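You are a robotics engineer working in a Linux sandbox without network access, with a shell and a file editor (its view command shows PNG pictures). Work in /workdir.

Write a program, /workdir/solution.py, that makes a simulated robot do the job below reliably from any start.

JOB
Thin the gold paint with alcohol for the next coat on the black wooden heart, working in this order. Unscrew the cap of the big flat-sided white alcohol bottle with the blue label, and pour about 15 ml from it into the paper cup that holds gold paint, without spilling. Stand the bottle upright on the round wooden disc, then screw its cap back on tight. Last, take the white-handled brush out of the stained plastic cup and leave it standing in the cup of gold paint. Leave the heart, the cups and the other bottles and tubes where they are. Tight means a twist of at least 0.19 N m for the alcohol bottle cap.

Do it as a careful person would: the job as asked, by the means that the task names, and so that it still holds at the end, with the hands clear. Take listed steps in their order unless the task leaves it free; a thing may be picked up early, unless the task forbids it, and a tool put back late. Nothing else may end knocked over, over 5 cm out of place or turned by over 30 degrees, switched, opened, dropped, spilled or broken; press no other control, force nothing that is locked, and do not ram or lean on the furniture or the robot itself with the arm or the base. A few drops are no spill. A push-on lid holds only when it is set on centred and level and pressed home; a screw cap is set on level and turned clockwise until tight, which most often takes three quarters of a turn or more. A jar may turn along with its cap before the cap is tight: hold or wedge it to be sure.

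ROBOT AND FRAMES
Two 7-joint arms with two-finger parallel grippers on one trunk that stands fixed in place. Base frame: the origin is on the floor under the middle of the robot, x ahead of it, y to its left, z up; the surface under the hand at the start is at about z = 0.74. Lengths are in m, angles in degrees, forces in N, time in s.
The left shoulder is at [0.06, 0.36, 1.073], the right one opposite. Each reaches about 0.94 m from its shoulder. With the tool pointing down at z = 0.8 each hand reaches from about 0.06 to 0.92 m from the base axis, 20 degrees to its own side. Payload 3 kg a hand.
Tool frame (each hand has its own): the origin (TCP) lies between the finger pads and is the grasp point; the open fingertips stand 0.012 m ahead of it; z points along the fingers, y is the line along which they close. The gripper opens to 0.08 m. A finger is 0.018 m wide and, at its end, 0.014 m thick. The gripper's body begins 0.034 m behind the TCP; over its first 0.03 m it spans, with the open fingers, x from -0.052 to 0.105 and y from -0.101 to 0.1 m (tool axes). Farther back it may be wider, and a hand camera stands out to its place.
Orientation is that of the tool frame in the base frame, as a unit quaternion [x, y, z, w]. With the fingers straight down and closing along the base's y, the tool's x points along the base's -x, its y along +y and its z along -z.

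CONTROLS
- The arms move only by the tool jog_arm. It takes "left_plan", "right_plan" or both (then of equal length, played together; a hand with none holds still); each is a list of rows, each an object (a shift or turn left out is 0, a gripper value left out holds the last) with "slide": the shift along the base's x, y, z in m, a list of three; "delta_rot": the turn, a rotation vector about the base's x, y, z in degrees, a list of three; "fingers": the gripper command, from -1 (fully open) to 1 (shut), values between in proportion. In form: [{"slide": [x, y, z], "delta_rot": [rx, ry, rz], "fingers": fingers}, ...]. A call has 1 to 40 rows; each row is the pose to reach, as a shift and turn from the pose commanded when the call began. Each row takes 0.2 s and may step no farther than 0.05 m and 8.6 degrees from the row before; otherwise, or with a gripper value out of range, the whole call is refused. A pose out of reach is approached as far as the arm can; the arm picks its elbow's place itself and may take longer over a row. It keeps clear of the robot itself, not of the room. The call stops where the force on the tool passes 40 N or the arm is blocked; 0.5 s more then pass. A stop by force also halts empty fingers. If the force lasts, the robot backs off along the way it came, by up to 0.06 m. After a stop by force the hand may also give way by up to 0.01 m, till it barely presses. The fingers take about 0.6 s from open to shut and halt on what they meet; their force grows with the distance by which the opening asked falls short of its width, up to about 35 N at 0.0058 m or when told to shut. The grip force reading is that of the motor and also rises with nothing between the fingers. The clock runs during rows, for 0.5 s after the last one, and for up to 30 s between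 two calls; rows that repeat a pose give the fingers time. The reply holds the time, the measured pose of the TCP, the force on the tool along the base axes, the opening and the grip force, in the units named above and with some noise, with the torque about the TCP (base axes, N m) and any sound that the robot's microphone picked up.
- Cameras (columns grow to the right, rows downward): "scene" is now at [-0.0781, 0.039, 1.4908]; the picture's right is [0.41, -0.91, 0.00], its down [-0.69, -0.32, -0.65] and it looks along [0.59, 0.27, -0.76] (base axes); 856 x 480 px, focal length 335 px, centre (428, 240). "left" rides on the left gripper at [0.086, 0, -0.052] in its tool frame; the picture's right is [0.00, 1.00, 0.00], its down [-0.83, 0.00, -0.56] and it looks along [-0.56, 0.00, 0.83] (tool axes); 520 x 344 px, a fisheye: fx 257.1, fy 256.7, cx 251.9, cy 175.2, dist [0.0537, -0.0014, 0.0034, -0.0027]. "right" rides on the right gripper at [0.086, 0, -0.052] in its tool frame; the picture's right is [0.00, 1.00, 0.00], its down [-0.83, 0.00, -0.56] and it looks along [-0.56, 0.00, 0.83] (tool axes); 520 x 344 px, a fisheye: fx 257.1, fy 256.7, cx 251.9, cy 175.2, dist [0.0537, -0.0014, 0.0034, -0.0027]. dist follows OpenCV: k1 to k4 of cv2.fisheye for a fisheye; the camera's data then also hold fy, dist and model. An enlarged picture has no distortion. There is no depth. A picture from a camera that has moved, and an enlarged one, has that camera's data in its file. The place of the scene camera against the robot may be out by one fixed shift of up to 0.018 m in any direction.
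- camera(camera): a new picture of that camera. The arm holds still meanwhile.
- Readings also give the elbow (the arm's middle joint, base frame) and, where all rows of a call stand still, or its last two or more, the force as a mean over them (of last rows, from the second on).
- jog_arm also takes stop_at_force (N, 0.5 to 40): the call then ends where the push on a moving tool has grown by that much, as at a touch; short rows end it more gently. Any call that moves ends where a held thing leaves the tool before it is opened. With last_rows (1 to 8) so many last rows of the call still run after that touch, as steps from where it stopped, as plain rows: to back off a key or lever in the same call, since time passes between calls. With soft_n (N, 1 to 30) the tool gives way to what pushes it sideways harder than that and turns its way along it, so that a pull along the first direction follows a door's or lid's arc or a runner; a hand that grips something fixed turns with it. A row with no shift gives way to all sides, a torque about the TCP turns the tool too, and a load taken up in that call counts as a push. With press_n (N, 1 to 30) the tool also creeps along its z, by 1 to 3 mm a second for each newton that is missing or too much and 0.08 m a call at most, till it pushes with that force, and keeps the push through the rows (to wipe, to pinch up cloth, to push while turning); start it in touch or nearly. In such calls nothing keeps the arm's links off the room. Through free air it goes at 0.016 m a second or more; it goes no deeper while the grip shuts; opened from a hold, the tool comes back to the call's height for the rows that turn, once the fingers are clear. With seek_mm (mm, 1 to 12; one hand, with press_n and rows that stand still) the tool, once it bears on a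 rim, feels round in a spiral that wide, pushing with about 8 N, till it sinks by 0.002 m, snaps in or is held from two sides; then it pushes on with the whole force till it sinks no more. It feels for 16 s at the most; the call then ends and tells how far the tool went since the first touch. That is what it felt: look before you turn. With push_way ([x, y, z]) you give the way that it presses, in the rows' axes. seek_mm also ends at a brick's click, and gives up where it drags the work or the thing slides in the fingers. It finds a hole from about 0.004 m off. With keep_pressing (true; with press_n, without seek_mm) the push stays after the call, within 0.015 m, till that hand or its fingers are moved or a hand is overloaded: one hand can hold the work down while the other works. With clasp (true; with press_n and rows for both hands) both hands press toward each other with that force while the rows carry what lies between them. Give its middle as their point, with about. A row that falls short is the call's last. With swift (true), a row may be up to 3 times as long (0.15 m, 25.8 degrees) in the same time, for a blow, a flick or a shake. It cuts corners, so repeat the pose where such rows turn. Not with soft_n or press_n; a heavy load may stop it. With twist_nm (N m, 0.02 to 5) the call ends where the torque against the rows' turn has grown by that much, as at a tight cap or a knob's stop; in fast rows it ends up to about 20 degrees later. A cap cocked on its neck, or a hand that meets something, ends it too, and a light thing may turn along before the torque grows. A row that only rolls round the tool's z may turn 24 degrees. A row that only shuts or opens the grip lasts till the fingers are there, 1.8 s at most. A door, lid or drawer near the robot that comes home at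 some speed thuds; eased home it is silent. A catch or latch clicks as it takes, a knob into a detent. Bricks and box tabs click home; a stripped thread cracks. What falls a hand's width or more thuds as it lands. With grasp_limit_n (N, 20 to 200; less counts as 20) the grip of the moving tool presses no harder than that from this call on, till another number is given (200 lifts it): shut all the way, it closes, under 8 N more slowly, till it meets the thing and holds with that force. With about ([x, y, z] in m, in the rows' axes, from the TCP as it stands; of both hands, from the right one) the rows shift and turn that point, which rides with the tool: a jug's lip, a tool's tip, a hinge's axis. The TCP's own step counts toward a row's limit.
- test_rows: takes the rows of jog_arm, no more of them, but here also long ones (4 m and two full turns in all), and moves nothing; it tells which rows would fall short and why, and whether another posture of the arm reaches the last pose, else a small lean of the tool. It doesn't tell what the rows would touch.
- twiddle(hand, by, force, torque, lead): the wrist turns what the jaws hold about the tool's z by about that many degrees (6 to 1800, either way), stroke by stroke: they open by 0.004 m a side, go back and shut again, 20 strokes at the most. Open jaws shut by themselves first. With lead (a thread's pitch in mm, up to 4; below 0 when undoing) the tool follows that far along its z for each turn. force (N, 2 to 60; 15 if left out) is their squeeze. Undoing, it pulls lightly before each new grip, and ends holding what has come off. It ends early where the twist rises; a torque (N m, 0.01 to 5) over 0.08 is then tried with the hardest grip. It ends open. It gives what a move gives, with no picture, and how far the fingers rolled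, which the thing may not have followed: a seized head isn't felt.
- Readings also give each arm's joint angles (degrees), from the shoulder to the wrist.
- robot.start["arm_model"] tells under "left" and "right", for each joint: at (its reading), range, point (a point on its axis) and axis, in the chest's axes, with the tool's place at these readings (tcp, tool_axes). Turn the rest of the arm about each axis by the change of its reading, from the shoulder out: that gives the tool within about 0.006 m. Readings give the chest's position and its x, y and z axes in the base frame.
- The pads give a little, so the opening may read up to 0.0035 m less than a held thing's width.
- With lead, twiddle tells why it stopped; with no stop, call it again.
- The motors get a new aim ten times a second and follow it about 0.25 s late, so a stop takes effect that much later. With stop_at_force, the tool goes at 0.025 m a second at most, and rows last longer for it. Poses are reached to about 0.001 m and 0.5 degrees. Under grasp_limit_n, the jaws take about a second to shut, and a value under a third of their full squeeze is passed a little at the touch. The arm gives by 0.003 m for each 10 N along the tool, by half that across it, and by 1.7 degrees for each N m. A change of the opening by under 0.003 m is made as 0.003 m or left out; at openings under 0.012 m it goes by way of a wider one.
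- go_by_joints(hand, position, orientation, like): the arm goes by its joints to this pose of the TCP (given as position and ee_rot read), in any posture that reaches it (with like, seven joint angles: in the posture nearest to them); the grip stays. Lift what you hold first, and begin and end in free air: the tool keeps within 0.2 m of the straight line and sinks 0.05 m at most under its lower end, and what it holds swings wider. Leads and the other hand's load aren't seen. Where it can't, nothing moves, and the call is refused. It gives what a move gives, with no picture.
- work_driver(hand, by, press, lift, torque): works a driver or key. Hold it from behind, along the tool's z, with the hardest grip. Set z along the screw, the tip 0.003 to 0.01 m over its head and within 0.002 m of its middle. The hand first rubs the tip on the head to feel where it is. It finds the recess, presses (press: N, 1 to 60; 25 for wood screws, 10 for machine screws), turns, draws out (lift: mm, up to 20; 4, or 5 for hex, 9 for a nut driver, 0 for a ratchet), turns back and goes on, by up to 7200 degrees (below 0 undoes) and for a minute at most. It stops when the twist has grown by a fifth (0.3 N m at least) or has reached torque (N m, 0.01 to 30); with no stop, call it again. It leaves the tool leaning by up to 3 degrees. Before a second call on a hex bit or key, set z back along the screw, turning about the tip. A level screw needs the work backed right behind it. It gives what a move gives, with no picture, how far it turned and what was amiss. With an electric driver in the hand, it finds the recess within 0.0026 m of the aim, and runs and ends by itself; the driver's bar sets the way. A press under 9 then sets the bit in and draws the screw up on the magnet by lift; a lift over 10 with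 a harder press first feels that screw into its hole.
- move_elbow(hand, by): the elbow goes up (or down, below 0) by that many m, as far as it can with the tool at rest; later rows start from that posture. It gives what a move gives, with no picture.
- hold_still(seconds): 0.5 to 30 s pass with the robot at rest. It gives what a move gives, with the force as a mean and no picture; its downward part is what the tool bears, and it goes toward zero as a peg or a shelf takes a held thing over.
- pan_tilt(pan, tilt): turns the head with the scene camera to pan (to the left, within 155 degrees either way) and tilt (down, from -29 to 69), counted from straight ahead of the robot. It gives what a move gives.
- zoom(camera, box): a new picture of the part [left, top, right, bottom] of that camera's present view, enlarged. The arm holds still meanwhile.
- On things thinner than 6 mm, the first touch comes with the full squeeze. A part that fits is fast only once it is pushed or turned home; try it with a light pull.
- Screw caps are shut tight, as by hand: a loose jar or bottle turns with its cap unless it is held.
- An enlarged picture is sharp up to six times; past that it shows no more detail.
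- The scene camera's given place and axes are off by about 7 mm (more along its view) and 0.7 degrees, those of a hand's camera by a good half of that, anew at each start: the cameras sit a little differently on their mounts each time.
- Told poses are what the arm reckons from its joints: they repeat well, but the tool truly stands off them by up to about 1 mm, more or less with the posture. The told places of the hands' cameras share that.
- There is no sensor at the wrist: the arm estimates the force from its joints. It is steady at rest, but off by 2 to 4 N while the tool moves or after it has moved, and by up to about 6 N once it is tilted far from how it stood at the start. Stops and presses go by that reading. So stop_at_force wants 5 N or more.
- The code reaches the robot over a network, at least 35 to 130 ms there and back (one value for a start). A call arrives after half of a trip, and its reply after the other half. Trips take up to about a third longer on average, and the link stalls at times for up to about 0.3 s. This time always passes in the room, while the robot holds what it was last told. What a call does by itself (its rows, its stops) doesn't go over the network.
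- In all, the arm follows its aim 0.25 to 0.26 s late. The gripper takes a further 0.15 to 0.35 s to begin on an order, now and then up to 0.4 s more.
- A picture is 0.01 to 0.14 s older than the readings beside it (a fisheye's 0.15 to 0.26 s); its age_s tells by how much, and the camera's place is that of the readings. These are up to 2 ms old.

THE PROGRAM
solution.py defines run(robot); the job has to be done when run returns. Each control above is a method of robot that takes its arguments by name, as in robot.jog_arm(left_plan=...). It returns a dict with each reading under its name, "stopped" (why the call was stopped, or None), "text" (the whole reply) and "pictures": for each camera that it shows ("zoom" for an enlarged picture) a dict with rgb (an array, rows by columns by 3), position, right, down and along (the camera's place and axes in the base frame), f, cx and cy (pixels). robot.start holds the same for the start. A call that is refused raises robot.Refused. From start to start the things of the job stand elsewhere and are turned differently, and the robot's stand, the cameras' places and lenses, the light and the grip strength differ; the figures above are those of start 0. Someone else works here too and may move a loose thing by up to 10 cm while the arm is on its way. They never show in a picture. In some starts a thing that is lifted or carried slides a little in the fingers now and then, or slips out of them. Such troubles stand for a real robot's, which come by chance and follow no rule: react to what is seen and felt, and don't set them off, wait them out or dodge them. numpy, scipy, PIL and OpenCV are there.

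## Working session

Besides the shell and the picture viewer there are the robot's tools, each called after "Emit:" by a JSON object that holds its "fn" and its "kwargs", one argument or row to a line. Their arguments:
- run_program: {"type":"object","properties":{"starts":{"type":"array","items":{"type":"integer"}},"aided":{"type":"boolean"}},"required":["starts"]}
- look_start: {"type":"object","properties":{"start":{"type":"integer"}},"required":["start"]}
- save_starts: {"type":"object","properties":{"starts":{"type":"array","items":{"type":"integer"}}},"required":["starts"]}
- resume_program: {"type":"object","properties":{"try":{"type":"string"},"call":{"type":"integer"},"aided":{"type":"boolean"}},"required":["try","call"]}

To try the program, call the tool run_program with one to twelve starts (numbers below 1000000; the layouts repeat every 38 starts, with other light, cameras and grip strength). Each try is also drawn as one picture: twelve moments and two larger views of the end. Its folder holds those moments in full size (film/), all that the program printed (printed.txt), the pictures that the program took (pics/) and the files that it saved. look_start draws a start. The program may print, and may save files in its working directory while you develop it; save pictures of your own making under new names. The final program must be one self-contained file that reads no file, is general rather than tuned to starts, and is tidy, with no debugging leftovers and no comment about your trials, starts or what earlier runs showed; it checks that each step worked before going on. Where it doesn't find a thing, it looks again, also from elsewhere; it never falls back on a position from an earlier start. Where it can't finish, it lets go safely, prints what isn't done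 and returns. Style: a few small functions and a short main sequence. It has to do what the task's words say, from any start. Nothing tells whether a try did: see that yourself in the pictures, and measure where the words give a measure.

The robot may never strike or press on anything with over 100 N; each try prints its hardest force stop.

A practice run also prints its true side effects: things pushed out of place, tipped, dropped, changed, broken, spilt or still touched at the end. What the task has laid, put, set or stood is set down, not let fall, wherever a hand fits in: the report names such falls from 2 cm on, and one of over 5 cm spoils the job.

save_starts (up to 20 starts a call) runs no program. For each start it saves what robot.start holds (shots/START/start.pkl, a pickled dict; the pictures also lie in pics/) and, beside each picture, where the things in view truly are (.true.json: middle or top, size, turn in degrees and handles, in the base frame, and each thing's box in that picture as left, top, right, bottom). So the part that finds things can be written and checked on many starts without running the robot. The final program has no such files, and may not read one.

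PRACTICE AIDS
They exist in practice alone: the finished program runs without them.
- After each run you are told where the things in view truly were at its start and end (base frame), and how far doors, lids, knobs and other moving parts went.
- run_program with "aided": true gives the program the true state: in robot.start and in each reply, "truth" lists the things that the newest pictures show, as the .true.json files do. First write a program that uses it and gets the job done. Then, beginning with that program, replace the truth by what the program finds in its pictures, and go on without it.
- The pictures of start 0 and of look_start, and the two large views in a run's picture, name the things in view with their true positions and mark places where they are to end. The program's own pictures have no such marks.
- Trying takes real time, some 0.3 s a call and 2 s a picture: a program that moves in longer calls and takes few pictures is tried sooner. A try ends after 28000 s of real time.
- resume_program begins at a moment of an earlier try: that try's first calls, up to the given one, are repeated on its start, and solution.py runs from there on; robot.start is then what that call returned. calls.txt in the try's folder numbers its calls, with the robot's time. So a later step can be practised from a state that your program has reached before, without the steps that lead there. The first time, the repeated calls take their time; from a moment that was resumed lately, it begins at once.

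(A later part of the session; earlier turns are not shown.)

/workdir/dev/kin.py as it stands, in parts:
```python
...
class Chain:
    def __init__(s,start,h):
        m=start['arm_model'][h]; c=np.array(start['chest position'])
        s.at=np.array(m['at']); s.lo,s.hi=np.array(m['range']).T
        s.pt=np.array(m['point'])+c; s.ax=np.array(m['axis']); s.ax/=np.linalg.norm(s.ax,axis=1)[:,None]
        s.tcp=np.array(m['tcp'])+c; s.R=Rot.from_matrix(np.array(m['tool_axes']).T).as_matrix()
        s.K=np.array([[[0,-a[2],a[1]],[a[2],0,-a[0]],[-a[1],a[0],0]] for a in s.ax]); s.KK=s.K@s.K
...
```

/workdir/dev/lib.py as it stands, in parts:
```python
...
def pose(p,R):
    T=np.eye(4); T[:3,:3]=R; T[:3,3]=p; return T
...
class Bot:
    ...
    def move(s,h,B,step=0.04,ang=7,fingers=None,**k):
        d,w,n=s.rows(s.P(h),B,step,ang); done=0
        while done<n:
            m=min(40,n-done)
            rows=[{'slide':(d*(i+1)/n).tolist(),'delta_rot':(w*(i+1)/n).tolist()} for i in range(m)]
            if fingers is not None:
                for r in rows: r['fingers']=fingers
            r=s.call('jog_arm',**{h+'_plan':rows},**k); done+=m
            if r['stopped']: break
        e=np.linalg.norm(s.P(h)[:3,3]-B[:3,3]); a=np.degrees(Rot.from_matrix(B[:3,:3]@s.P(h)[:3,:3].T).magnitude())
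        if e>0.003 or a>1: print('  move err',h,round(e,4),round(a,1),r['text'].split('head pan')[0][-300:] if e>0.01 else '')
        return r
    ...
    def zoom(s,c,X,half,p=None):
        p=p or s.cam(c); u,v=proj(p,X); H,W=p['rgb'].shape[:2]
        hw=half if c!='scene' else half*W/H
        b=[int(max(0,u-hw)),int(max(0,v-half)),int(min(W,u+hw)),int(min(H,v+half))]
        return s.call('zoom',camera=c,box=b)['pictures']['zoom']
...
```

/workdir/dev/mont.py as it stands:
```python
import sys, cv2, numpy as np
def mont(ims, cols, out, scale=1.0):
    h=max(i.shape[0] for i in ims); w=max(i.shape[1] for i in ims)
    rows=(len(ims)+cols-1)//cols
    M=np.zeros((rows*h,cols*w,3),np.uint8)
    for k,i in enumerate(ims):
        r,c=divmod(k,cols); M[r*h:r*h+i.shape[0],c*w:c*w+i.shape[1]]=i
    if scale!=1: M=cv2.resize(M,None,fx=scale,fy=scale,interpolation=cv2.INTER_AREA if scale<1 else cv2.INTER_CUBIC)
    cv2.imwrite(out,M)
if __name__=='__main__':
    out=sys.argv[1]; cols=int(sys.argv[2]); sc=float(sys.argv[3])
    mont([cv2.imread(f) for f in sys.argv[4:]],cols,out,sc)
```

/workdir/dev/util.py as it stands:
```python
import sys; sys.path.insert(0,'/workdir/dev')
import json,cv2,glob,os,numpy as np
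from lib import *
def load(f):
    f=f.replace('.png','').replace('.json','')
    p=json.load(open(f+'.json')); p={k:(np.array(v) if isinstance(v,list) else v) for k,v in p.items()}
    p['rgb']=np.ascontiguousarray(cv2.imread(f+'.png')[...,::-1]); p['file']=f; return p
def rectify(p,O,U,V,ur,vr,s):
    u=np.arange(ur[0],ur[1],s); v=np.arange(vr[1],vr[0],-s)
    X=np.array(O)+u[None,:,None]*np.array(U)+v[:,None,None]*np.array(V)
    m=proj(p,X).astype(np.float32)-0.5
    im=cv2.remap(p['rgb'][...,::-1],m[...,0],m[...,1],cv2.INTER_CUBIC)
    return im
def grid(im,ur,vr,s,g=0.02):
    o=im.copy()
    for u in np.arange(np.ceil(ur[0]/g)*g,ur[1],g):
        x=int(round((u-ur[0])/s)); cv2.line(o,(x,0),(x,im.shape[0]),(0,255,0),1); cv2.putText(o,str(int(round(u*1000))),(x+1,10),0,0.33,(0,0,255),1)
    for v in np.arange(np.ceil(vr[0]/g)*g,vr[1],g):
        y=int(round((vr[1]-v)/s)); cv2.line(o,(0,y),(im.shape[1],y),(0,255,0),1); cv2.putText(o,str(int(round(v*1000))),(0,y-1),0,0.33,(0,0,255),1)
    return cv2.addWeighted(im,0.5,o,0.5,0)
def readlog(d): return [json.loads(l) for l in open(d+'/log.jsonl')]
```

```bash
cd /workdir; d=$(ls -d runs/* | tail -1); cut -c1-250 $d/printed.txt; python3 dev/mont.py dev/m0.png 4 0.8 $(ls $d/pics/*_zoom.png | sort | tail -12)
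```

```text
best_ik 9.5 [ -53.  -47.  102.  130.  158.   36. -118.] [-85. -51. 121.  96.  38.  82. -26.]
best_ik 27.9 [-19.  -8.  -3. 156.  68.  80.   6.] [-19.  -8.  -3. 156.  68.  80.   6.]
connect 60.93569925159228 6.375097279474339e-16 3.3051422681630385
 right t 109.3 p [0.4736, 0.1027, 0.982] q [-52.0, -49.8, 101.1, 130.5, 157.4, 36.8, -114.0] F [-0.7, -2.1, -1.7] T [0.17, -0.27, -0.03] open 0.0508 gf 41.6
 right t 113.4 p [0.4499, 0.074, 0.9001] q [-63.8, -38.9, 114.6, 128.1, 77.0, 30.1, -54.1] F [0.2, 0.5, -1.6] T [0.12, -0.24, -0.01] open 0.0508 gf 41.7
50 115.2 {'name': 'alcohol bottle', 'centre': [0.437, 0.057, 0.85], 'size': [0.076, 0.051, 0.166], 'yaw': 47.0, 'tilt': 50, 'foot_top_z': [0.767, 0.933]} , tilt: [12.4, 44.5] [-1.8, 1.7, -3.3] [-0.05, -0.32, -0.18]
55 116.8 {'name': 'alcohol bottle', 'centre': [0.434, 0.054, 0.837], 'size': [0.076, 0.051, 0.166], 'yaw': 47.0, 'tilt': 55, 'foot_top_z': [0.757, 0.917]} , tilt: [12.4, 44.5] [-0.9, 0.3, -1.5] [-0.01, -0.11, -0.04]
60 118.7 {'name': 'alcohol bottle', 'centre': [0.431, 0.05, 0.835], 'size': [0.076, 0.051, 0.166], 'yaw': 46.0, 'tilt': 60, 'foot_top_z': [0.76, 0.91]} , tilt: [12.4, 44.5] [0.3, 0.8, -2.8] [-0.06, -0.14, -0.1]
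65 120.3 {'name': 'alcohol bottle', 'centre': [0.43, 0.049, 0.833], 'size': [0.076, 0.051, 0.166], 'yaw': 46.0, 'tilt': 65, 'foot_top_z': [0.762, 0.903]} , tilt: [12.4, 44.5] [-1.4, 1.3, -2.1] [-0.04, -0.3, -0.06]
70 122.2 {'name': 'alcohol bottle', 'centre': [0.428, 0.047, 0.832], 'size': [0.076, 0.051, 0.166], 'yaw': 44.0, 'tilt': 70, 'foot_top_z': [0.767, 0.897]} , tilt: [12.4, 44.5] [-0.3, 2.0, -1.0] [-0.13, -0.1, 0.02]
72 123.5 {'name': 'alcohol bottle', 'centre': [0.428, 0.047, 0.836], 'size': [0.076, 0.051, 0.166], 'yaw': 45.0, 'tilt': 72, 'foot_top_z': [0.774, 0.899]} , tilt: [12.4, 44.5] [0.3, 2.6, -2.1] [-0.21, -0.08, 0.05]
74 124.5 {'name': 'alcohol bottle', 'centre': [0.427, 0.046, 0.839], 'size': [0.076, 0.051, 0.166], 'yaw': 44.0, 'tilt': 74, 'foot_top_z': [0.778, 0.899]} , tilt: [12.4, 44.5] [0.7, 3.3, -2.3] [-0.31, -0.03, 0.01]
76 125.8 {'name': 'alcohol bottle', 'centre': [0.428, 0.046, 0.843], 'size': [0.076, 0.051, 0.166], 'yaw': 42.0, 'tilt': 76, 'foot_top_z': [0.785, 0.901]} , tilt: [12.4, 44.5] [-0.1, 1.9, -2.9] [-0.17, -0.16, -0.08]
78 127.0 {'name': 'alcohol bottle', 'centre': [0.427, 0.046, 0.847], 'size': [0.076, 0.051, 0.166], 'yaw': 42.0, 'tilt': 78, 'foot_top_z': [0.792, 0.902]} , tilt: [12.4, 44.5] [-0.8, 1.9, -3.3] [-0.17, -0.19, -0.02]
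80 128.1 {'name': 'alcohol bottle', 'centre': [0.428, 0.046, 0.851], 'size': [0.076, 0.051, 0.166], 'yaw': 41.0, 'tilt': 80, 'foot_top_z': [0.798, 0.903]} , tilt: [12.4, 44.5] [-0.8, 1.2, -4.6] [-0.16, -0.13, -0.03]
82 129.1 {'name': 'alcohol bottle', 'centre': [0.427, 0.047, 0.854], 'size': [0.076, 0.051, 0.166], 'yaw': 37.0, 'tilt': 82, 'foot_top_z': [0.804, 0.904]} , tilt: [12.4, 44.5] [-0.1, 2.3, -4.4] [-0.35, -0.14, -0.03]
84 130.6 {'name': 'alcohol bottle', 'centre': [0.427, 0.046, 0.858], 'size': [0.076, 0.051, 0.166], 'yaw': 31.0, 'tilt': 85, 'foot_top_z': [0.811, 0.905]} , tilt: [12.4, 44.5] [-0.9, 1.5, -3.2] [-0.19, -0.17, 0.11]
86 131.6 {'name': 'alcohol bottle', 'centre': [0.428, 0.047, 0.862], 'size': [0.076, 0.051, 0.166], 'yaw': 26.0, 'tilt': 86, 'foot_top_z': [0.817, 0.907]} , tilt: [12.4, 44.5] [-0.8, 0.7, -2.2] [-0.16, -0.13, -0.02]
88 132.9 {'name': 'alcohol bottle', 'centre': [0.427, 0.047, 0.866], 'size': [0.076, 0.051, 0.166], 'yaw': 8.0, 'tilt': 88, 'foot_top_z': [0.824, 0.907]} , tilt: [12.4, 44.5] [-2.1, 1.7, -3.0] [-0.29, -0.28, 0.09]
90 134.1 {'name': 'alcohol bottle', 'centre': [0.429, 0.047, 0.869], 'size': [0.076, 0.051, 0.166], 'yaw': -40.0, 'tilt': 90, 'foot_top_z': [0.83, 0.908]} , tilt: [12.4, 44.5] [-1.1, 1.8, -2.1] [-0.33, -0.16, -0.02]
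92 135.4 {'name': 'alcohol bottle', 'centre': [0.429, 0.049, 0.873], 'size': [0.076, 0.051, 0.166], 'yaw': -88.0, 'tilt': 92, 'foot_top_z': [0.83, 0.915]} , tilt: [12.4, 44.5] [-1.3, 2.0, -1.2] [-0.26, -0.25, 0.03]
```

View /workdir/dev/m0.png

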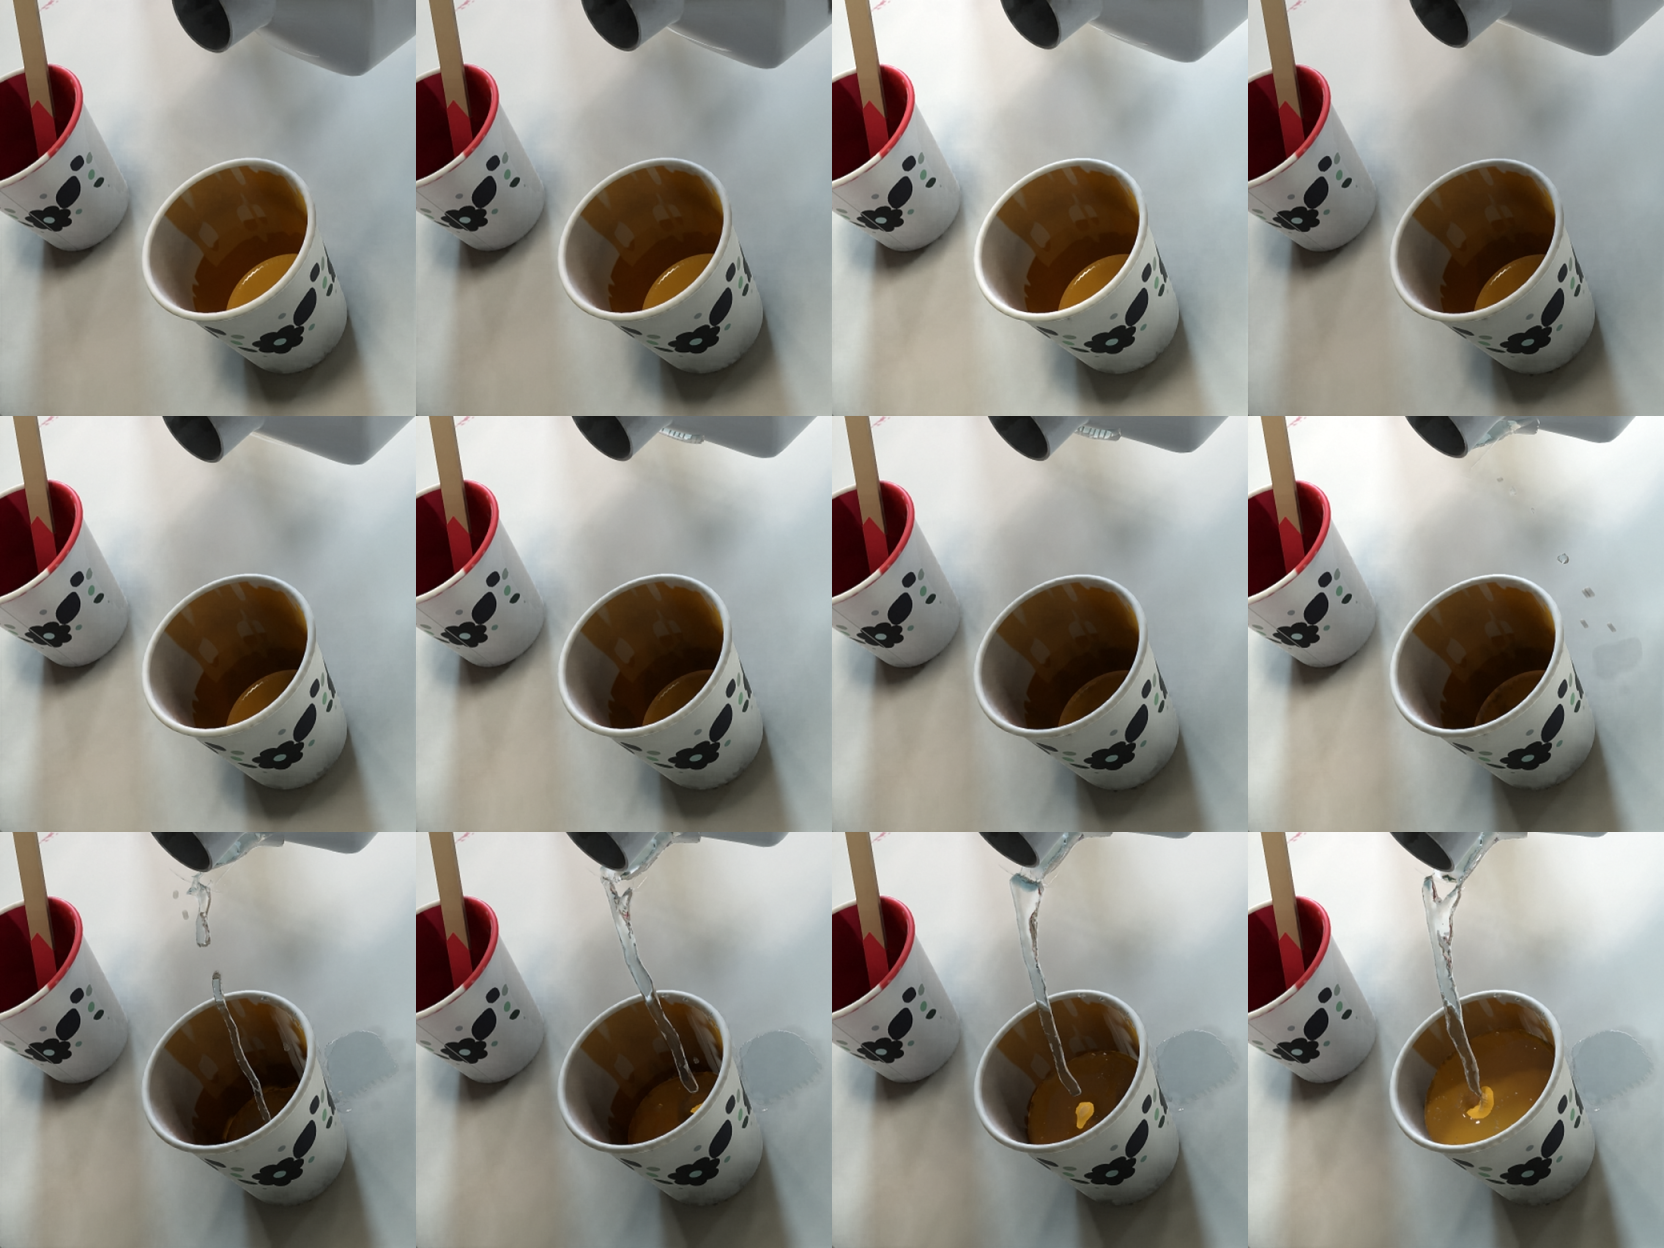

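```bash
cd /workdir; d=runs/010_start13; ls -l --time-style=full-iso $d/solution.py $d/printed.txt $d/film.png; ls -l --time-style=full-iso $d/pics/*.png | awk '{print $7,$9}' | tail -18; tail -24 $d/calls.txt | tr '\n' ';'; python3 - <<'E'
import sys; sys.path.insert(0,'dev')
from util import *; from mont import mont
fs=sorted(glob.glob('runs/010_start13/pics/*zoom.png'))
az=np.radians(50); u=np.array([np.cos(az),np.sin(az),0])
ims=[]
for f in fs[-5:-2]:
    p=load(f); ims.append(grid(rectify(p,[0.499,0.133,0.74],-u,[0,0,1],(-0.05,0.08),(0,0.13),0.00025),(-0.05,0.08),(0,0.13),0.00025,0.01))
p=load(fs[-1]); ims.append(grid(rectify(p,[0.499,0.133,0.74],-u,[u[1],-u[0],0],(-0.05,0.08),(-0.065,0.065),0.00025),(-0.05,0.08),(-0.065,0.065),0.00025,0.01))
ims.append(grid(rectify(p,[0.499,0.133,0.796],-u,[u[1],-u[0],0],(-0.05,0.08),(-0.065,0.065),0.00025),(-0.05,0.08),(-0.065,0.065),0.00025,0.01))
mont(ims,3,'dev/m0.png')
E
```

```text
-rw-r--r-- 1 agent agent 1029029 1970-01-01 00:00:00.000000000 +0000 runs/010_start13/film.png
-rw-r--r-- 1 agent agent    3995 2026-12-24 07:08:59.999282651 +0000 runs/010_start13/printed.txt
-rw-r--r-- 1 agent agent    1425 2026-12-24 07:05:03.563312758 +0000 runs/010_start13/solution.py
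00:00:00.000000000 runs/010_start13/pics/088_left.png
00:00:00.000000000 runs/010_start13/pics/089_zoom.png
00:00:00.000000000 runs/010_start13/pics/092_zoom.png
00:00:00.000000000 runs/010_start13/pics/094_zoom.png
00:00:00.000000000 runs/010_start13/pics/096_zoom.png
00:00:00.000000000 runs/010_start13/pics/098_zoom.png
00:00:00.000000000 runs/010_start13/pics/101_zoom.png
00:00:00.000000000 runs/010_start13/pics/103_zoom.png
00:00:00.000000000 runs/010_start13/pics/105_zoom.png
00:00:00.000000000 runs/010_start13/pics/107_zoom.png
00:00:00.000000000 runs/010_start13/pics/109_zoom.png
00:00:00.000000000 runs/010_start13/pics/111_zoom.png
00:00:00.000000000 runs/010_start13/pics/114_zoom.png
00:00:00.000000000 runs/010_start13/pics/116_zoom.png
00:00:00.000000000 runs/010_start13/pics/118_zoom.png
00:00:00.000000000 runs/010_start13/pics/120_zoom.png
00:00:00.000000000 runs/010_start13/pics/122_zoom.png
00:00:00.000000000 runs/010_start13/pics/124_zoom.png
82 122.2 s jog_arm;83 122.3 s zoom;84 123.5 s jog_arm;85 123.5 s zoom;86 124.5 s jog_arm;87 124.6 s zoom;88 125.8 s jog_arm;89 125.8 s zoom;90 127.0 s jog_arm;91 127.1 s zoom;92 128.1 s jog_arm;93 128.2 s zoom;94 129.1 s jog_arm;95 129.2 s zoom;96 130.6 s jog_arm;97 130.6 s zoom;98 131.6 s jog_arm;99 131.7 s zoom;100 132.9 s jog_arm;101 133.0 s zoom;102 134.1 s jog_arm;103 134.2 s zoom;104 135.4 s jog_arm;105 135.5 s zoom;
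```

View /workdir/dev/m0.png

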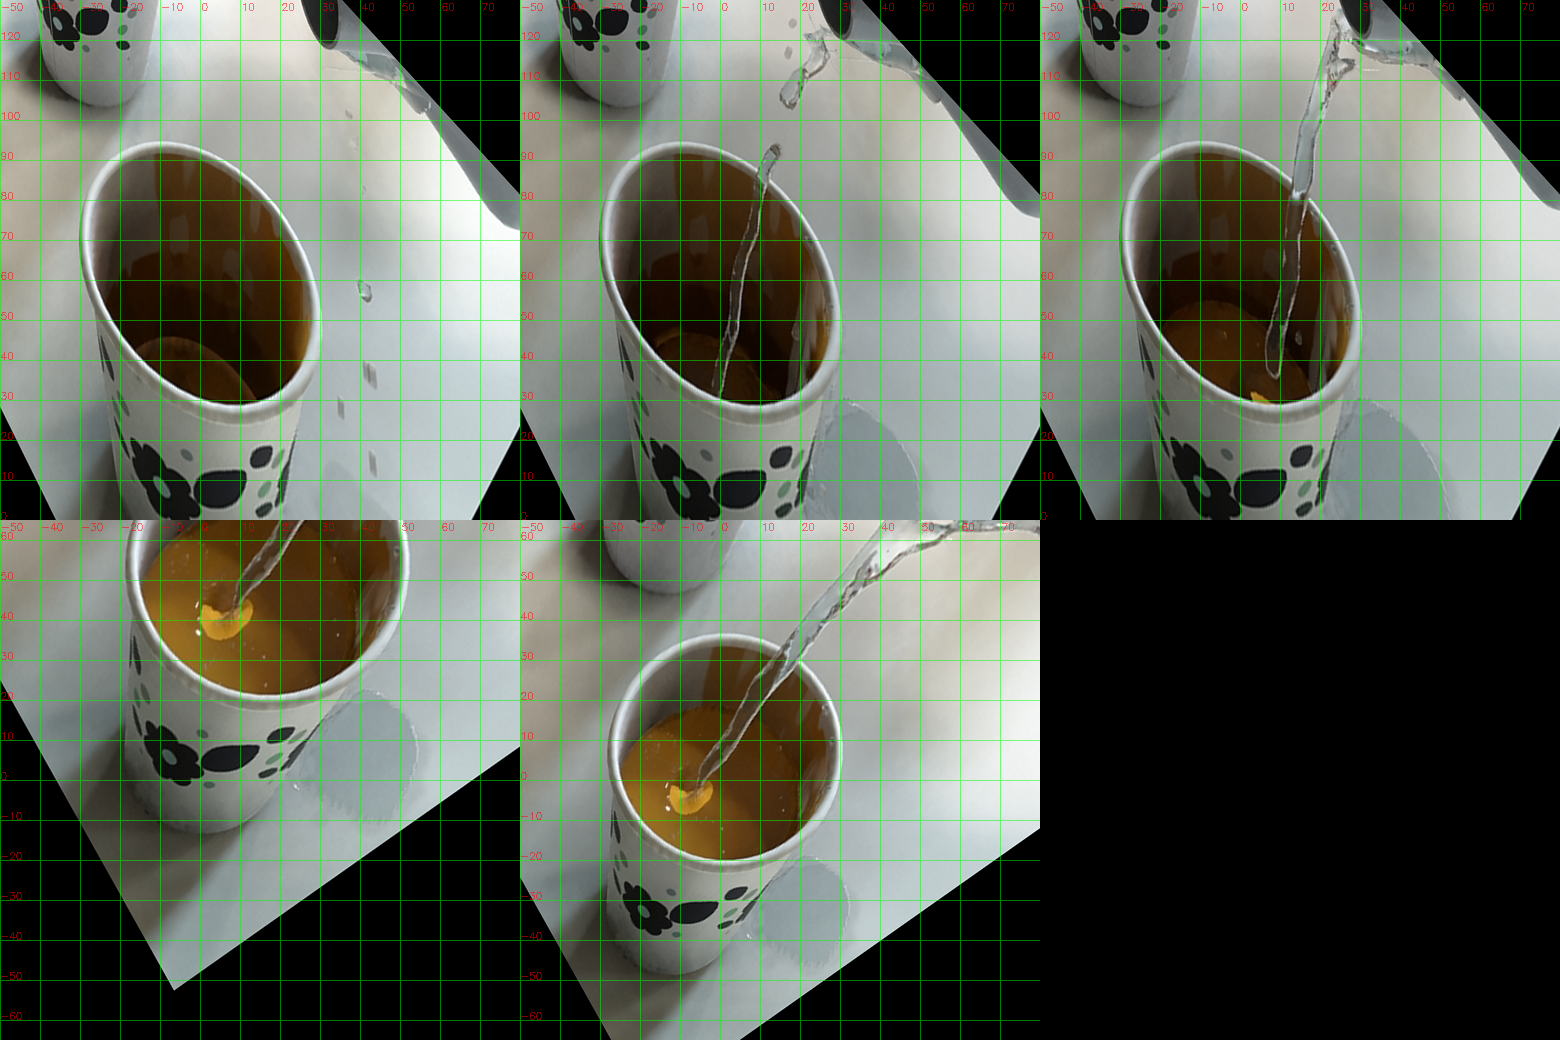

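```bash
cd /workdir; python3 - <<'E'
import sys; sys.path.insert(0,'dev')
from util import *
for e in readlog('runs/010_start13')[:16]:
    r=e['r']; t=[t for t in r.get('truth',[]) if t['name']=='alcohol bottle']
    if 'right_position' in r and t:
        P=pose(r['right_position'],Rot.from_quat(r['right_ee_rot']).as_matrix())
        print(e['name'],r['clock'],r['right_position'],(np.linalg.inv(P)@[*t[0]['centre'],1])[:3],t[0]['tilt'],r['right_opening'],r['right_joint angles'])
    else: print(e['name'],len(r.get('truth',[])))
E
```

```text
hold_still 103.4 [0.4114, -0.0442, 0.9307] [ 0.0291 -0.0004  0.0284] 0 0.0508 [-61.6, 14.2, 93.6, 153.1, 132.0, 37.9, -169.3]
go_by_joints 105.1 [0.4114, -0.044, 0.9307] [ 0.0292 -0.0005  0.0282] 0 0.0508 [-61.5, 14.2, 93.6, 153.1, 132.0, 38.0, -169.2]
go_by_joints 106.6 [0.4779, -0.0465, 0.952] [ 0.0295 -0.0005  0.0284] 0 0.0508 [-67.2, -9.2, 97.8, 147.9, 132.8, 49.6, -148.7]
go_by_joints 108.0 [0.5133, -0.0061, 0.9685] [ 0.0291 -0.0004  0.0279] 0 0.0508 [-63.6, -30.4, 99.5, 140.8, 145.5, 50.1, -132.2]
go_by_joints 109.3 [0.4736, 0.1027, 0.982] [ 0.0294 -0.0008  0.0286] 0 0.0508 [-52.0, -49.8, 101.1, 130.5, 157.4, 36.8, -114.0]
jog_arm 111.0 [0.4601, 0.0862, 0.9325] [ 0.0289 -0.0008  0.0284] 20 0.0508 [-58.9, -41.0, 110.9, 128.1, 129.3, 24.8, -98.1]
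jog_arm 113.4 [0.4499, 0.074, 0.9001] [ 0.0293 -0.0008  0.028 ] 45 0.0508 [-63.8, -38.9, 114.6, 128.1, 77.0, 30.1, -54.1]
camera 16
zoom 16
jog_arm 115.2 [0.4483, 0.072, 0.8859] [0.0293 0.     0.0284] 51 0.0508 [-65.0, -41.7, 114.7, 126.5, 71.6, 35.0, -49.4]
zoom 16
jog_arm 116.8 [0.4478, 0.0706, 0.8711] [ 0.0288 -0.0002  0.0283] 55 0.0508 [-67.0, -43.9, 115.6, 124.6, 68.6, 39.2, -46.5]
zoom 16
jog_arm 118.7 [0.4466, 0.0695, 0.8664] [ 0.0288 -0.0005  0.028 ] 61 0.0508 [-68.1, -46.1, 114.8, 121.9, 62.8, 45.6, -41.7]
zoom 16
jog_arm 120.3 [0.447, 0.0713, 0.8619] [ 0.0287 -0.0008  0.0285] 65 0.0508 [-69.9, -47.9, 115.1, 118.8, 59.1, 51.0, -38.7]
```

```bash
mkdir -p /workdir/src; cd /workdir/src; cat > 10_base.py <<'E'
"""Thin the gold paint: open the alcohol bottle, pour 15 ml, stand it on the disc, cap it, move the brush.

The hand cameras survey the table, calibrate themselves on it and map what stands there.
Every reach is then planned against that map, and every step is checked by sight or touch.
"""
import itertools

import cv2
import numpy as np
from scipy import ndimage, optimize, sparse, spatial
from scipy.spatial.transform import Rotation

TABLE = 0.74
UP = np.array([0.0, 0.0, 1.0])
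RNG = np.random.default_rng(0)


class Trouble(Exception):
    """A step could not be done."""


# ---------------------------------------------------------------- geometry

def unit(v):
    v = np.asarray(v, float)
    return v / (np.linalg.norm(v, axis=-1, keepdims=True) + 1e-12)


def turn(x=0.0, y=0.0, z=0.0):
    """The pose that turns by this rotation vector (degrees)."""
    return pose(rotation=Rotation.from_rotvec([x, y, z], degrees=True).as_matrix())


def pose(position=(0, 0, 0), rotation=np.eye(3)):
    T = np.eye(4)
    T[:3, :3], T[:3, 3] = rotation, position
    return T


def apply(T, points):
    """Points (n, 3) carried by one pose or by a stack of poses."""
    return points @ np.swapaxes(T[..., :3, :3], -1, -2) + T[..., None, :3, 3]


def raised(T, height):
    return pose(UP * height) @ T


def difference(a, b):
    """Shift and rotation vector (degrees) that lead from pose a to pose b."""
    rotation = Rotation.from_matrix(b[:3, :3] @ a[:3, :3].T)
    return b[:3, 3] - a[:3, 3], rotation.as_rotvec(degrees=True)


def between(a, b, count):
    """count poses on the straight way from a (left out) to b."""
    shift, spin = difference(a, b)
    return [pose(a[:3, 3] + s * shift, turn(*s * spin)[:3, :3] @ a[:3, :3])
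            for s in np.linspace(0, 1, count + 1)[1:]]


def slant(pitch, camera_up=True):
    """A tool that points along +x, pitch degrees below level, its jaws closing level."""
    return turn(y=90 + pitch) @ turn(z=180 * camera_up)


def ring(radius, height=0.0, count=32):
    a = np.linspace(0, 2 * np.pi, count, endpoint=False)
    return np.stack([radius * np.cos(a), radius * np.sin(a), np.full(count, height)], 1)


def ranked(scores, limit=None):
    """Indices of the finite scores, best first."""
    order = np.argsort(-scores)
    return order[np.isfinite(scores[order])][:limit]
E
cat > 20_arm.py <<'E'


# ---------------------------------------------------------------- the arms

CAMERA = pose([0.086, 0, -0.052]) @ turn(y=-34.25) @ turn(z=90)   # in the tool frame
# Balls that cover the hand: x, y, z in the tool frame, and radius.
HAND = np.array([(0, y, z, 0.024) for z in (-0.056, -0.092) for y in np.linspace(-0.083, 0.083, 7)]
                + [(0, 0, z, 0.048) for z in (-0.135, -0.175, -0.215, -0.255)]
                + [(-0.039, 0, -0.063, 0.025), (0.092, 0, -0.065, 0.021), (0.058, 0, -0.082, 0.013),
                   (0, -0.065, -0.132, 0.028), (0, 0.075, -0.118, 0.02)])
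# Balls that cover the links: at a joint, then so far along two joint axes, and radius.
LINKS = [(1, 1, 0.06, 2, 0, 0.08), (1, 1, -0.06, 2, 0, 0.08), (2, 1, 0, 2, 0, 0.07),
         (3, 3, 0.055, 4, 0, 0.072), (3, 3, -0.055, 4, 0, 0.072),
         (4, 4, 0.37, 5, 0, 0.065), (4, 4, 0.30, 5, 0, 0.062), (4, 4, 0.24, 5, 0.005, 0.06),
         (4, 4, 0.18, 5, 0.045, 0.052), (4, 4, 0.12, 5, 0.072, 0.046), (4, 4, 0.06, 5, 0.082, 0.05),
         (4, 4, 0, 5, 0.075, 0.062), (4, 4, 0, 5, 0.01, 0.058)]
NO_LOAD = np.zeros((0, 4))
OPEN = 0.08


class Arm:
    """One arm: its kinematics, its clearance from the room, and its moves."""

    def __init__(self, robot, state, side, room):
        self.robot, self.state, self.side, self.room = robot, state, side, room
        self.sign = 1 if side == 'left' else -1
        model, chest = state['arm_model'][side], np.array(state['chest position'])
        self.zero = np.array(model['at'])
        self.low, self.high = np.array(model['range']).T
        self.points, self.axes = model['point'] + chest, unit(model['axis'])
        self.tool = pose(model['tcp'] + chest, Rotation.from_matrix(np.transpose(model['tool_axes'])).as_matrix())
        self.column = np.array([(*self.points[0, :2], z, 0.095) for z in np.arange(TABLE + 0.05, 1.1, 0.07)])
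        self.other = None
        self.load = NO_LOAD          # balls round what the hand holds, in the tool frame
        self.mount = np.eye(4)       # true pose of the hand camera in its nominal frame

    def read(self, name):
        return np.array(self.state[f'{self.side}_{name}'])

    @property
    def joints(self):
        return self.read('joint angles')

    @property
    def pose(self):
        return pose(self.read('position'), Rotation.from_quat(self.read('ee_rot')).as_matrix())

    def forward(self, q):
        """Tool poses, joint points and joint axes for the postures q (n, 7)."""
        angles = np.radians(np.atleast_2d(q) - self.zero)[:, :, None, None]
        R, t = np.tile(np.eye(3), (len(angles), 1, 1)), np.zeros((len(angles), 3))
        points, axes = np.empty((2, len(angles), 7, 3))
        for i, (point, axis) in enumerate(zip(self.points, self.axes)):
            K = np.cross(np.eye(3), axis)
            points[:, i], axes[:, i] = R @ point + t, R @ axis
            R = R @ (np.eye(3) + np.sin(angles[:, i]) * K + (1 - np.cos(angles[:, i])) * (K @ K))
            t = points[:, i] - R @ point
        T = np.tile(np.eye(4), (len(angles), 1, 1))
        T[:, :3, :3], T[:, :3, 3] = R, t
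        return T @ self.tool, points, axes

    def solve(self, q, error, rows=slice(0, 6), rounds=6):
        """Least joint steps, as the robot takes them, that cancel these rows of error(tool poses)."""
        for _ in range(rounds):
            T, points, axes = self.forward(q)
            J = np.concatenate([np.cross(axes, T[:, None, :3, 3] - points), axes], 2)[:, :, rows]
            e = error(T)
            gram = J.transpose(0, 2, 1) @ J + 1e-4 * np.eye(J.shape[2])
            step = np.degrees(J @ np.linalg.solve(gram, e[..., None]))[..., 0]
            q = np.clip(q + step / np.maximum(1, np.abs(step).max(1, keepdims=True) / 25), self.low, self.high)
        return q, np.abs(e).max(1) < 0.002

    def inverse(self, goals, q, rounds=6):
        def error(T):
            spin = Rotation.from_matrix(goals[:, :3, :3] @ T[:, :3, :3].transpose(0, 2, 1), assume_valid=True)
            return np.concatenate([goals[:, :3, 3] - T[:, :3, 3], spin.as_rotvec()], 1)
        return self.solve(q, error, rounds=rounds)

    def balls(self, q, opening=None, load=None):
        """Centres (n, k, 3) and radii (k) of balls over the links, the hand and its load, in that order."""
        half = (self.read('opening') if opening is None else opening) / 2
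        fingers = [(0, s * (half + y), z, 0.012) for s in (-1, 1) for y, z in ((0.006, 0.003), (0.017, -0.021))]
        carried = np.vstack([HAND, fingers, self.load if load is None else load])
        T, points, axes = self.forward(q)
        links = [points[:, j] + s * axes[:, a] + t * axes[:, b] for j, a, s, b, t, _ in LINKS]
        centres = np.concatenate([np.stack(links, 1), apply(T, carried[:, :3])], 1)
        return centres, np.concatenate([[link[-1] for link in LINKS], carried[:, 3]])

    def clearance(self, q, opening=None, load=None, skip=(), partner=None):
        """How far each posture keeps from the room (but for the things in skip) and from the robot.

        partner is the posture to assume for the other arm (False: leave that arm out)."""
        centres, radii = self.balls(q, opening, load)
        body = len(LINKS) + len(HAND) + 4
        gap = (self.room.distance(centres, skip) - radii).min(1)
        gap = np.minimum(gap, (centres[:, :body, 2] - radii[:body] - TABLE).min(1))
        gap = np.minimum(gap, ball_gap(centres[:, 8:], radii[8:], self.column) - 0.01)
        rest = self.other.column
        if partner is not False:
            c, r = self.other.balls(self.other.joints if partner is None else partner)
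            rest = np.vstack([rest, np.column_stack([c[0], r])])
        return np.minimum(gap, ball_gap(centres, radii, rest) - 0.005)

    def postures(self, paths, need=0.008, seeds=10, start=None, **how):
        """For each path of tool poses (c, m, 4, 4), the best posture to begin it in, and its score.

        The score grows with the clearance and with the room left in the joints; -inf means no way.
        With start, that posture is the only one to begin from."""
        paths = np.asarray(paths)
        seeds = seeds if start is None else 1
        q = RNG.uniform(self.low, self.high, (len(paths), seeds, 7)) * [.5, .6, .5, 1, 1, .7, 1]
        q[:, :, 3], q[:, 0] = 110, self.joints if start is None else start
        which = np.repeat(np.arange(len(paths)), seeds)
        q, ok = self.inverse(paths[which, 0], q.reshape(-1, 7), 22)
        first, score = q, np.full(len(q), np.inf)
        for step in range(paths.shape[1]):
            which, first, last, score = which[ok], first[ok], q[ok], score[ok]
            if not len(which):
                break
            q, ok = self.inverse(paths[which, step], last, 5)
            room = np.minimum(np.minimum(q - self.low, self.high - q).min(1), 2 * (q[:, 3] - 29))
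            gap = self.clearance(q, **how)
            ok &= (gap > need) & (room > 4) & (np.abs(q - last).max(1) < 30)
            score = np.minimum(score, np.minimum(gap / 0.03, 1) + 0.6 * np.minimum(room / 25, 1))
        else:
            which, first, score = which[ok], first[ok], score[ok]
        score = score - 0.0006 * np.abs(first - self.joints).sum(1)
        best, begin = np.full(len(paths), -np.inf), np.zeros((len(paths), 7))
        for i in np.argsort(score):
            best[which[i]], begin[which[i]] = score[i], first[i]
        return best, begin

    def route(self, goal, upright=None, begin=None, count=24, **how):
        """Postures that lead clear of everything to the posture goal, or None.

        upright is a direction in the tool frame that has to keep pointing up."""
        ends = np.array([self.joints if begin is None else begin, goal])
        heights = self.forward(ends)[0][:, 2, 3]
        s = np.linspace(0, 1, count)
        need = np.minimum(0.025, self.clearance(ends, **how) - 0.002)
        need = np.minimum(0.025, np.minimum(need[0] + 0.1 * s, need[1] + 0.1 * (1 - s)))
        for tries, spread in ((12, 10), (120, 45), (400, 80)):
            bend = np.linspace(0, 1, tries)[:, None, None] * np.sin(np.pi * s)[:, None]
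            q = ends[0] + np.outer(s, ends[1] - ends[0]) + bend * RNG.normal(0, spread, (tries, 1, 7))
            z = (np.interp(s, [0, 1], heights) + bend[..., 0] * RNG.uniform(0, 0.3, (tries, 1))).ravel()

            def error(T):
                lean = [] if upright is None else np.cross(T[:, :3, :3] @ upright, UP).T[:2]
                return np.column_stack([z - T[:, 2, 3], *lean])
            q, ok = self.solve(q.reshape(-1, 7), error, slice(2, 3 if upright is None else 5), 10)
            ok &= self.clearance(q, **how) > np.tile(need, tries)
            q = q.reshape(tries, count, 7)
            q[:, -1] = goal
            steps = np.abs(np.diff(q, axis=1)).max(2)
            good = ok.reshape(tries, count)[:, 1:-1].all(1) & (steps.max(1) < 22)
            if good.any():
                return q[np.where(good, steps.sum(1), np.inf).argmin()]
        return None

    def call(self, control, **arguments):
        reply = getattr(self.robot, control)(**arguments)
        self.state.update(reply)
        return reply

    def follow(self, route, upright=None):
        """Drive along a route in hops short enough to stay on it."""
        tools, at = self.forward(route)[0], 0

        def straight(end):
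            line = self.forward(np.linspace(route[at], route[end], end - at + 1))[0]
            stray = np.abs(line - tools[at:end + 1]).max(0)
            return stray[:3, 3].max() < 0.008 and stray[:3, :3].max() < (0.1 if upright is None else 0.05)
        while at < len(route) - 1:
            at = next(end for end in range(len(route) - 1, at, -1) if end == at + 1 or straight(end))
            reply = self.call('go_by_joints', hand=self.side, position=tools[at, :3, 3].tolist(),
                              orientation=Rotation.from_matrix(tools[at, :3, :3]).as_quat().tolist(),
                              like=route[at].tolist())
            if reply['stopped']:
                raise Trouble(f'the {self.side} arm was stopped on its way: {reply["stopped"]}')

    def travel(self, scores, postures, upright=None, **how):
        """Go to the best of these postures that can be reached; tells which."""
        for i in ranked(scores, 8):
            route = self.route(postures[i], upright, **how)
            if route is not None:
                try:
                    self.follow(route, upright)
                    return i
                except self.robot.Refused:
                    continue
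        raise Trouble(f'the {self.side} arm finds no clear way')

    def move(self, *goals, speed=0.1, spin=25, opening=None, **options):
        """Straight moves through the goals at speed (m/s) and spin (degrees/s); tells why it stopped."""
        poses = [self.pose]
        for goal in goals:
            shift, angle = map(np.linalg.norm, difference(poses[-1], goal))
            poses += between(poses[-1], goal, int(np.ceil(max(shift / speed, angle / spin, 0.01) / 0.2)))
        grip = {} if opening is None else {'fingers': 1 - 2 * opening / OPEN}
        for i in range(0, len(poses) - 1, 40):
            steps = [difference(poses[i], p) for p in poses[i + 1:i + 41]]
            rows = [{'slide': s.tolist(), 'delta_rot': r.tolist(), **grip} for s, r in steps]
            stopped = self.call('jog_arm', **{f'{self.side}_plan': rows}, **options)['stopped']
            if stopped:
                return stopped
        return None

    def grip(self, opening, **options):
        """Set the jaws (0 shuts them); tells how far open they then are."""
        self.call('jog_arm', **{f'{self.side}_plan': [{'fingers': 1 - 2 * opening / OPEN}]}, **options)
        return float(self.read('opening'))

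    def park(self):
        spots = [pose([x, self.sign * y, z]) @ turn(z=yaw) @ slant(90, False)
                 for x, y, z in ((0.36, 0.56, 1.2), (0.42, 0.5, 1.25)) for yaw in range(-180, 180, 45)]
        self.travel(*self.postures(np.array(spots)[:, None]))

    def look(self, eyes, targets, rolls=range(0, 360, 30), merit=0.0):
        """Bring the camera to the best of these eyes, facing its target."""
        cameras = []
        for eye, target in zip(*np.broadcast_arrays(np.atleast_2d(eyes), targets)):
            along = unit(target - eye)
            right = unit(np.cross(along, [0.6, 0.8, 0]))
            camera = pose(eye, np.column_stack([right, np.cross(along, right), along]))
            cameras += [camera @ turn(z=roll) @ np.linalg.inv(CAMERA) for roll in rolls]
        scores, postures = self.postures(np.array(cameras)[:, None], need=0.02, seeds=6)
        self.travel(scores + np.repeat(merit, len(rolls) if np.ndim(merit) else 1), postures)


def ball_gap(centres, radii, balls):
    """Least gap of each set of balls (n, k, 3) from the balls (m, 4)."""
    gaps = [(spatial.distance.cdist(part.reshape(-1, 3), balls[:, :3]) - balls[:, 3]).min(1)
            for part in np.array_split(centres, len(centres) // 500 + 1)]
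    return (np.concatenate(gaps).reshape(centres.shape[:2]) - radii).min(1)
E
cat > 30_room.py <<'E'


class Room:
    """Distance to what stands on and round the table."""

    def __init__(self):
        self.things = {}

    def distance(self, points, skip=()):
        return points[..., 2] - 0.98
E
cat > /workdir/dev/harness.py <<'E'
import json,time,numpy as np
class Logged:
    def __init__(s,robot):
        s._r=robot; s.start=robot.start; s.Refused=robot.Refused; s._f=open('log.jsonl','w'); s._t=time.time(); s.truth={}
        s._w('start',{},robot.start)
    def _w(s,name,k,r):
        for t in r.get('truth') or []: s.truth[t['name']]=t
        s._f.write(json.dumps({'name':name,'wall':round(time.time()-s._t,1),'args':k,'r':{a:b for a,b in r.items() if a not in('pictures','text')},'tail':r.get('text','').split('head pan')[-1][-300:]},default=lambda o:np.asarray(o).tolist())+'\n'); s._f.flush()
    def __getattr__(s,name):
        def f(**k):
            try: r=getattr(s._r,name)(**k)
            except s.Refused as e:
                print('  REFUSED',name,str(e)[:200]); s._w(name,k,{'refused':str(e)}); raise
            s._w(name,k,r)
            if r.get('stopped'): print('  stopped:',name,r['stopped'][:150])
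            return r
        return f
E
cat > /workdir/dev/build.sh <<'E'
#!/bin/bash
# build.sh [extra.py] : solution.py = src/*.py + extra
cd /workdir; cat src/[0-9]*.py > dev/core.py; cat dev/core.py $1 > solution.py; python3 -m py_compile solution.py && wc -l solution.py
E
chmod +x /workdir/dev/build.sh; cd /workdir
cat > dev/x_survey.py <<'E'

def run(robot):
    import sys,time; sys.path.insert(0,'/workdir/dev'); from harness import Logged
    robot=Logged(robot); state=dict(robot.start); room=Room()
    L,R=[Arm(robot,state,s,room) for s in('left','right')]; L.other,R.other=R,L
    t=time.time()
    for arm in (R,L):
        arm.other.park()
        for x,y,dx,dy in [(0.27,0.43,0.1,-0.1),(0.53,0.43,0,-0.12),(0.78,0.43,0.1,-0.05),(0.8,0.13,0.08,-0.05),(0.55,0.12,0.12,-0.05),(0.28,0.12,0.08,-0.12)]:
            eye=np.array([x,arm.sign*y,1.22]); target=np.array([x+dx,arm.sign*(y+dy),TABLE])
            arm.look(eye,target); home=arm.pose
            print(arm.side,x,y,arm.joints,state['clock'],round(time.time()-t,1))
            for d in ([0,0,0],[-0.05,0,0],[0,0.05*arm.sign,0]):
                if any(d): arm.move(pose(d)@home,speed=0.2)
                robot.camera(camera=arm.side)
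E
dev/build.sh dev/x_survey.py; python3 - <<'E'
import sys; sys.path.insert(0,'dev')
from core import *
print(CAMERA.round(3)); print(slant(30).round(2)); print(slant(90,False).round(2))
E
```

```text
334 solution.py
[[ 0.    -0.827 -0.563  0.086]
 [ 1.     0.     0.     0.   ]
 [ 0.    -0.563  0.827 -0.052]
 [ 0.     0.     0.     1.   ]]
[[ 0.5   0.    0.87  0.  ]
 [ 0.   -1.    0.    0.  ]
 [ 0.87  0.   -0.5   0.  ]
 [ 0.    0.    0.    1.  ]]
[[-1.  0.  0.  0.]
 [ 0.  1.  0.  0.]
 [-0.  0. -1.  0.]
 [ 0.  0.  0.  1.]]
```

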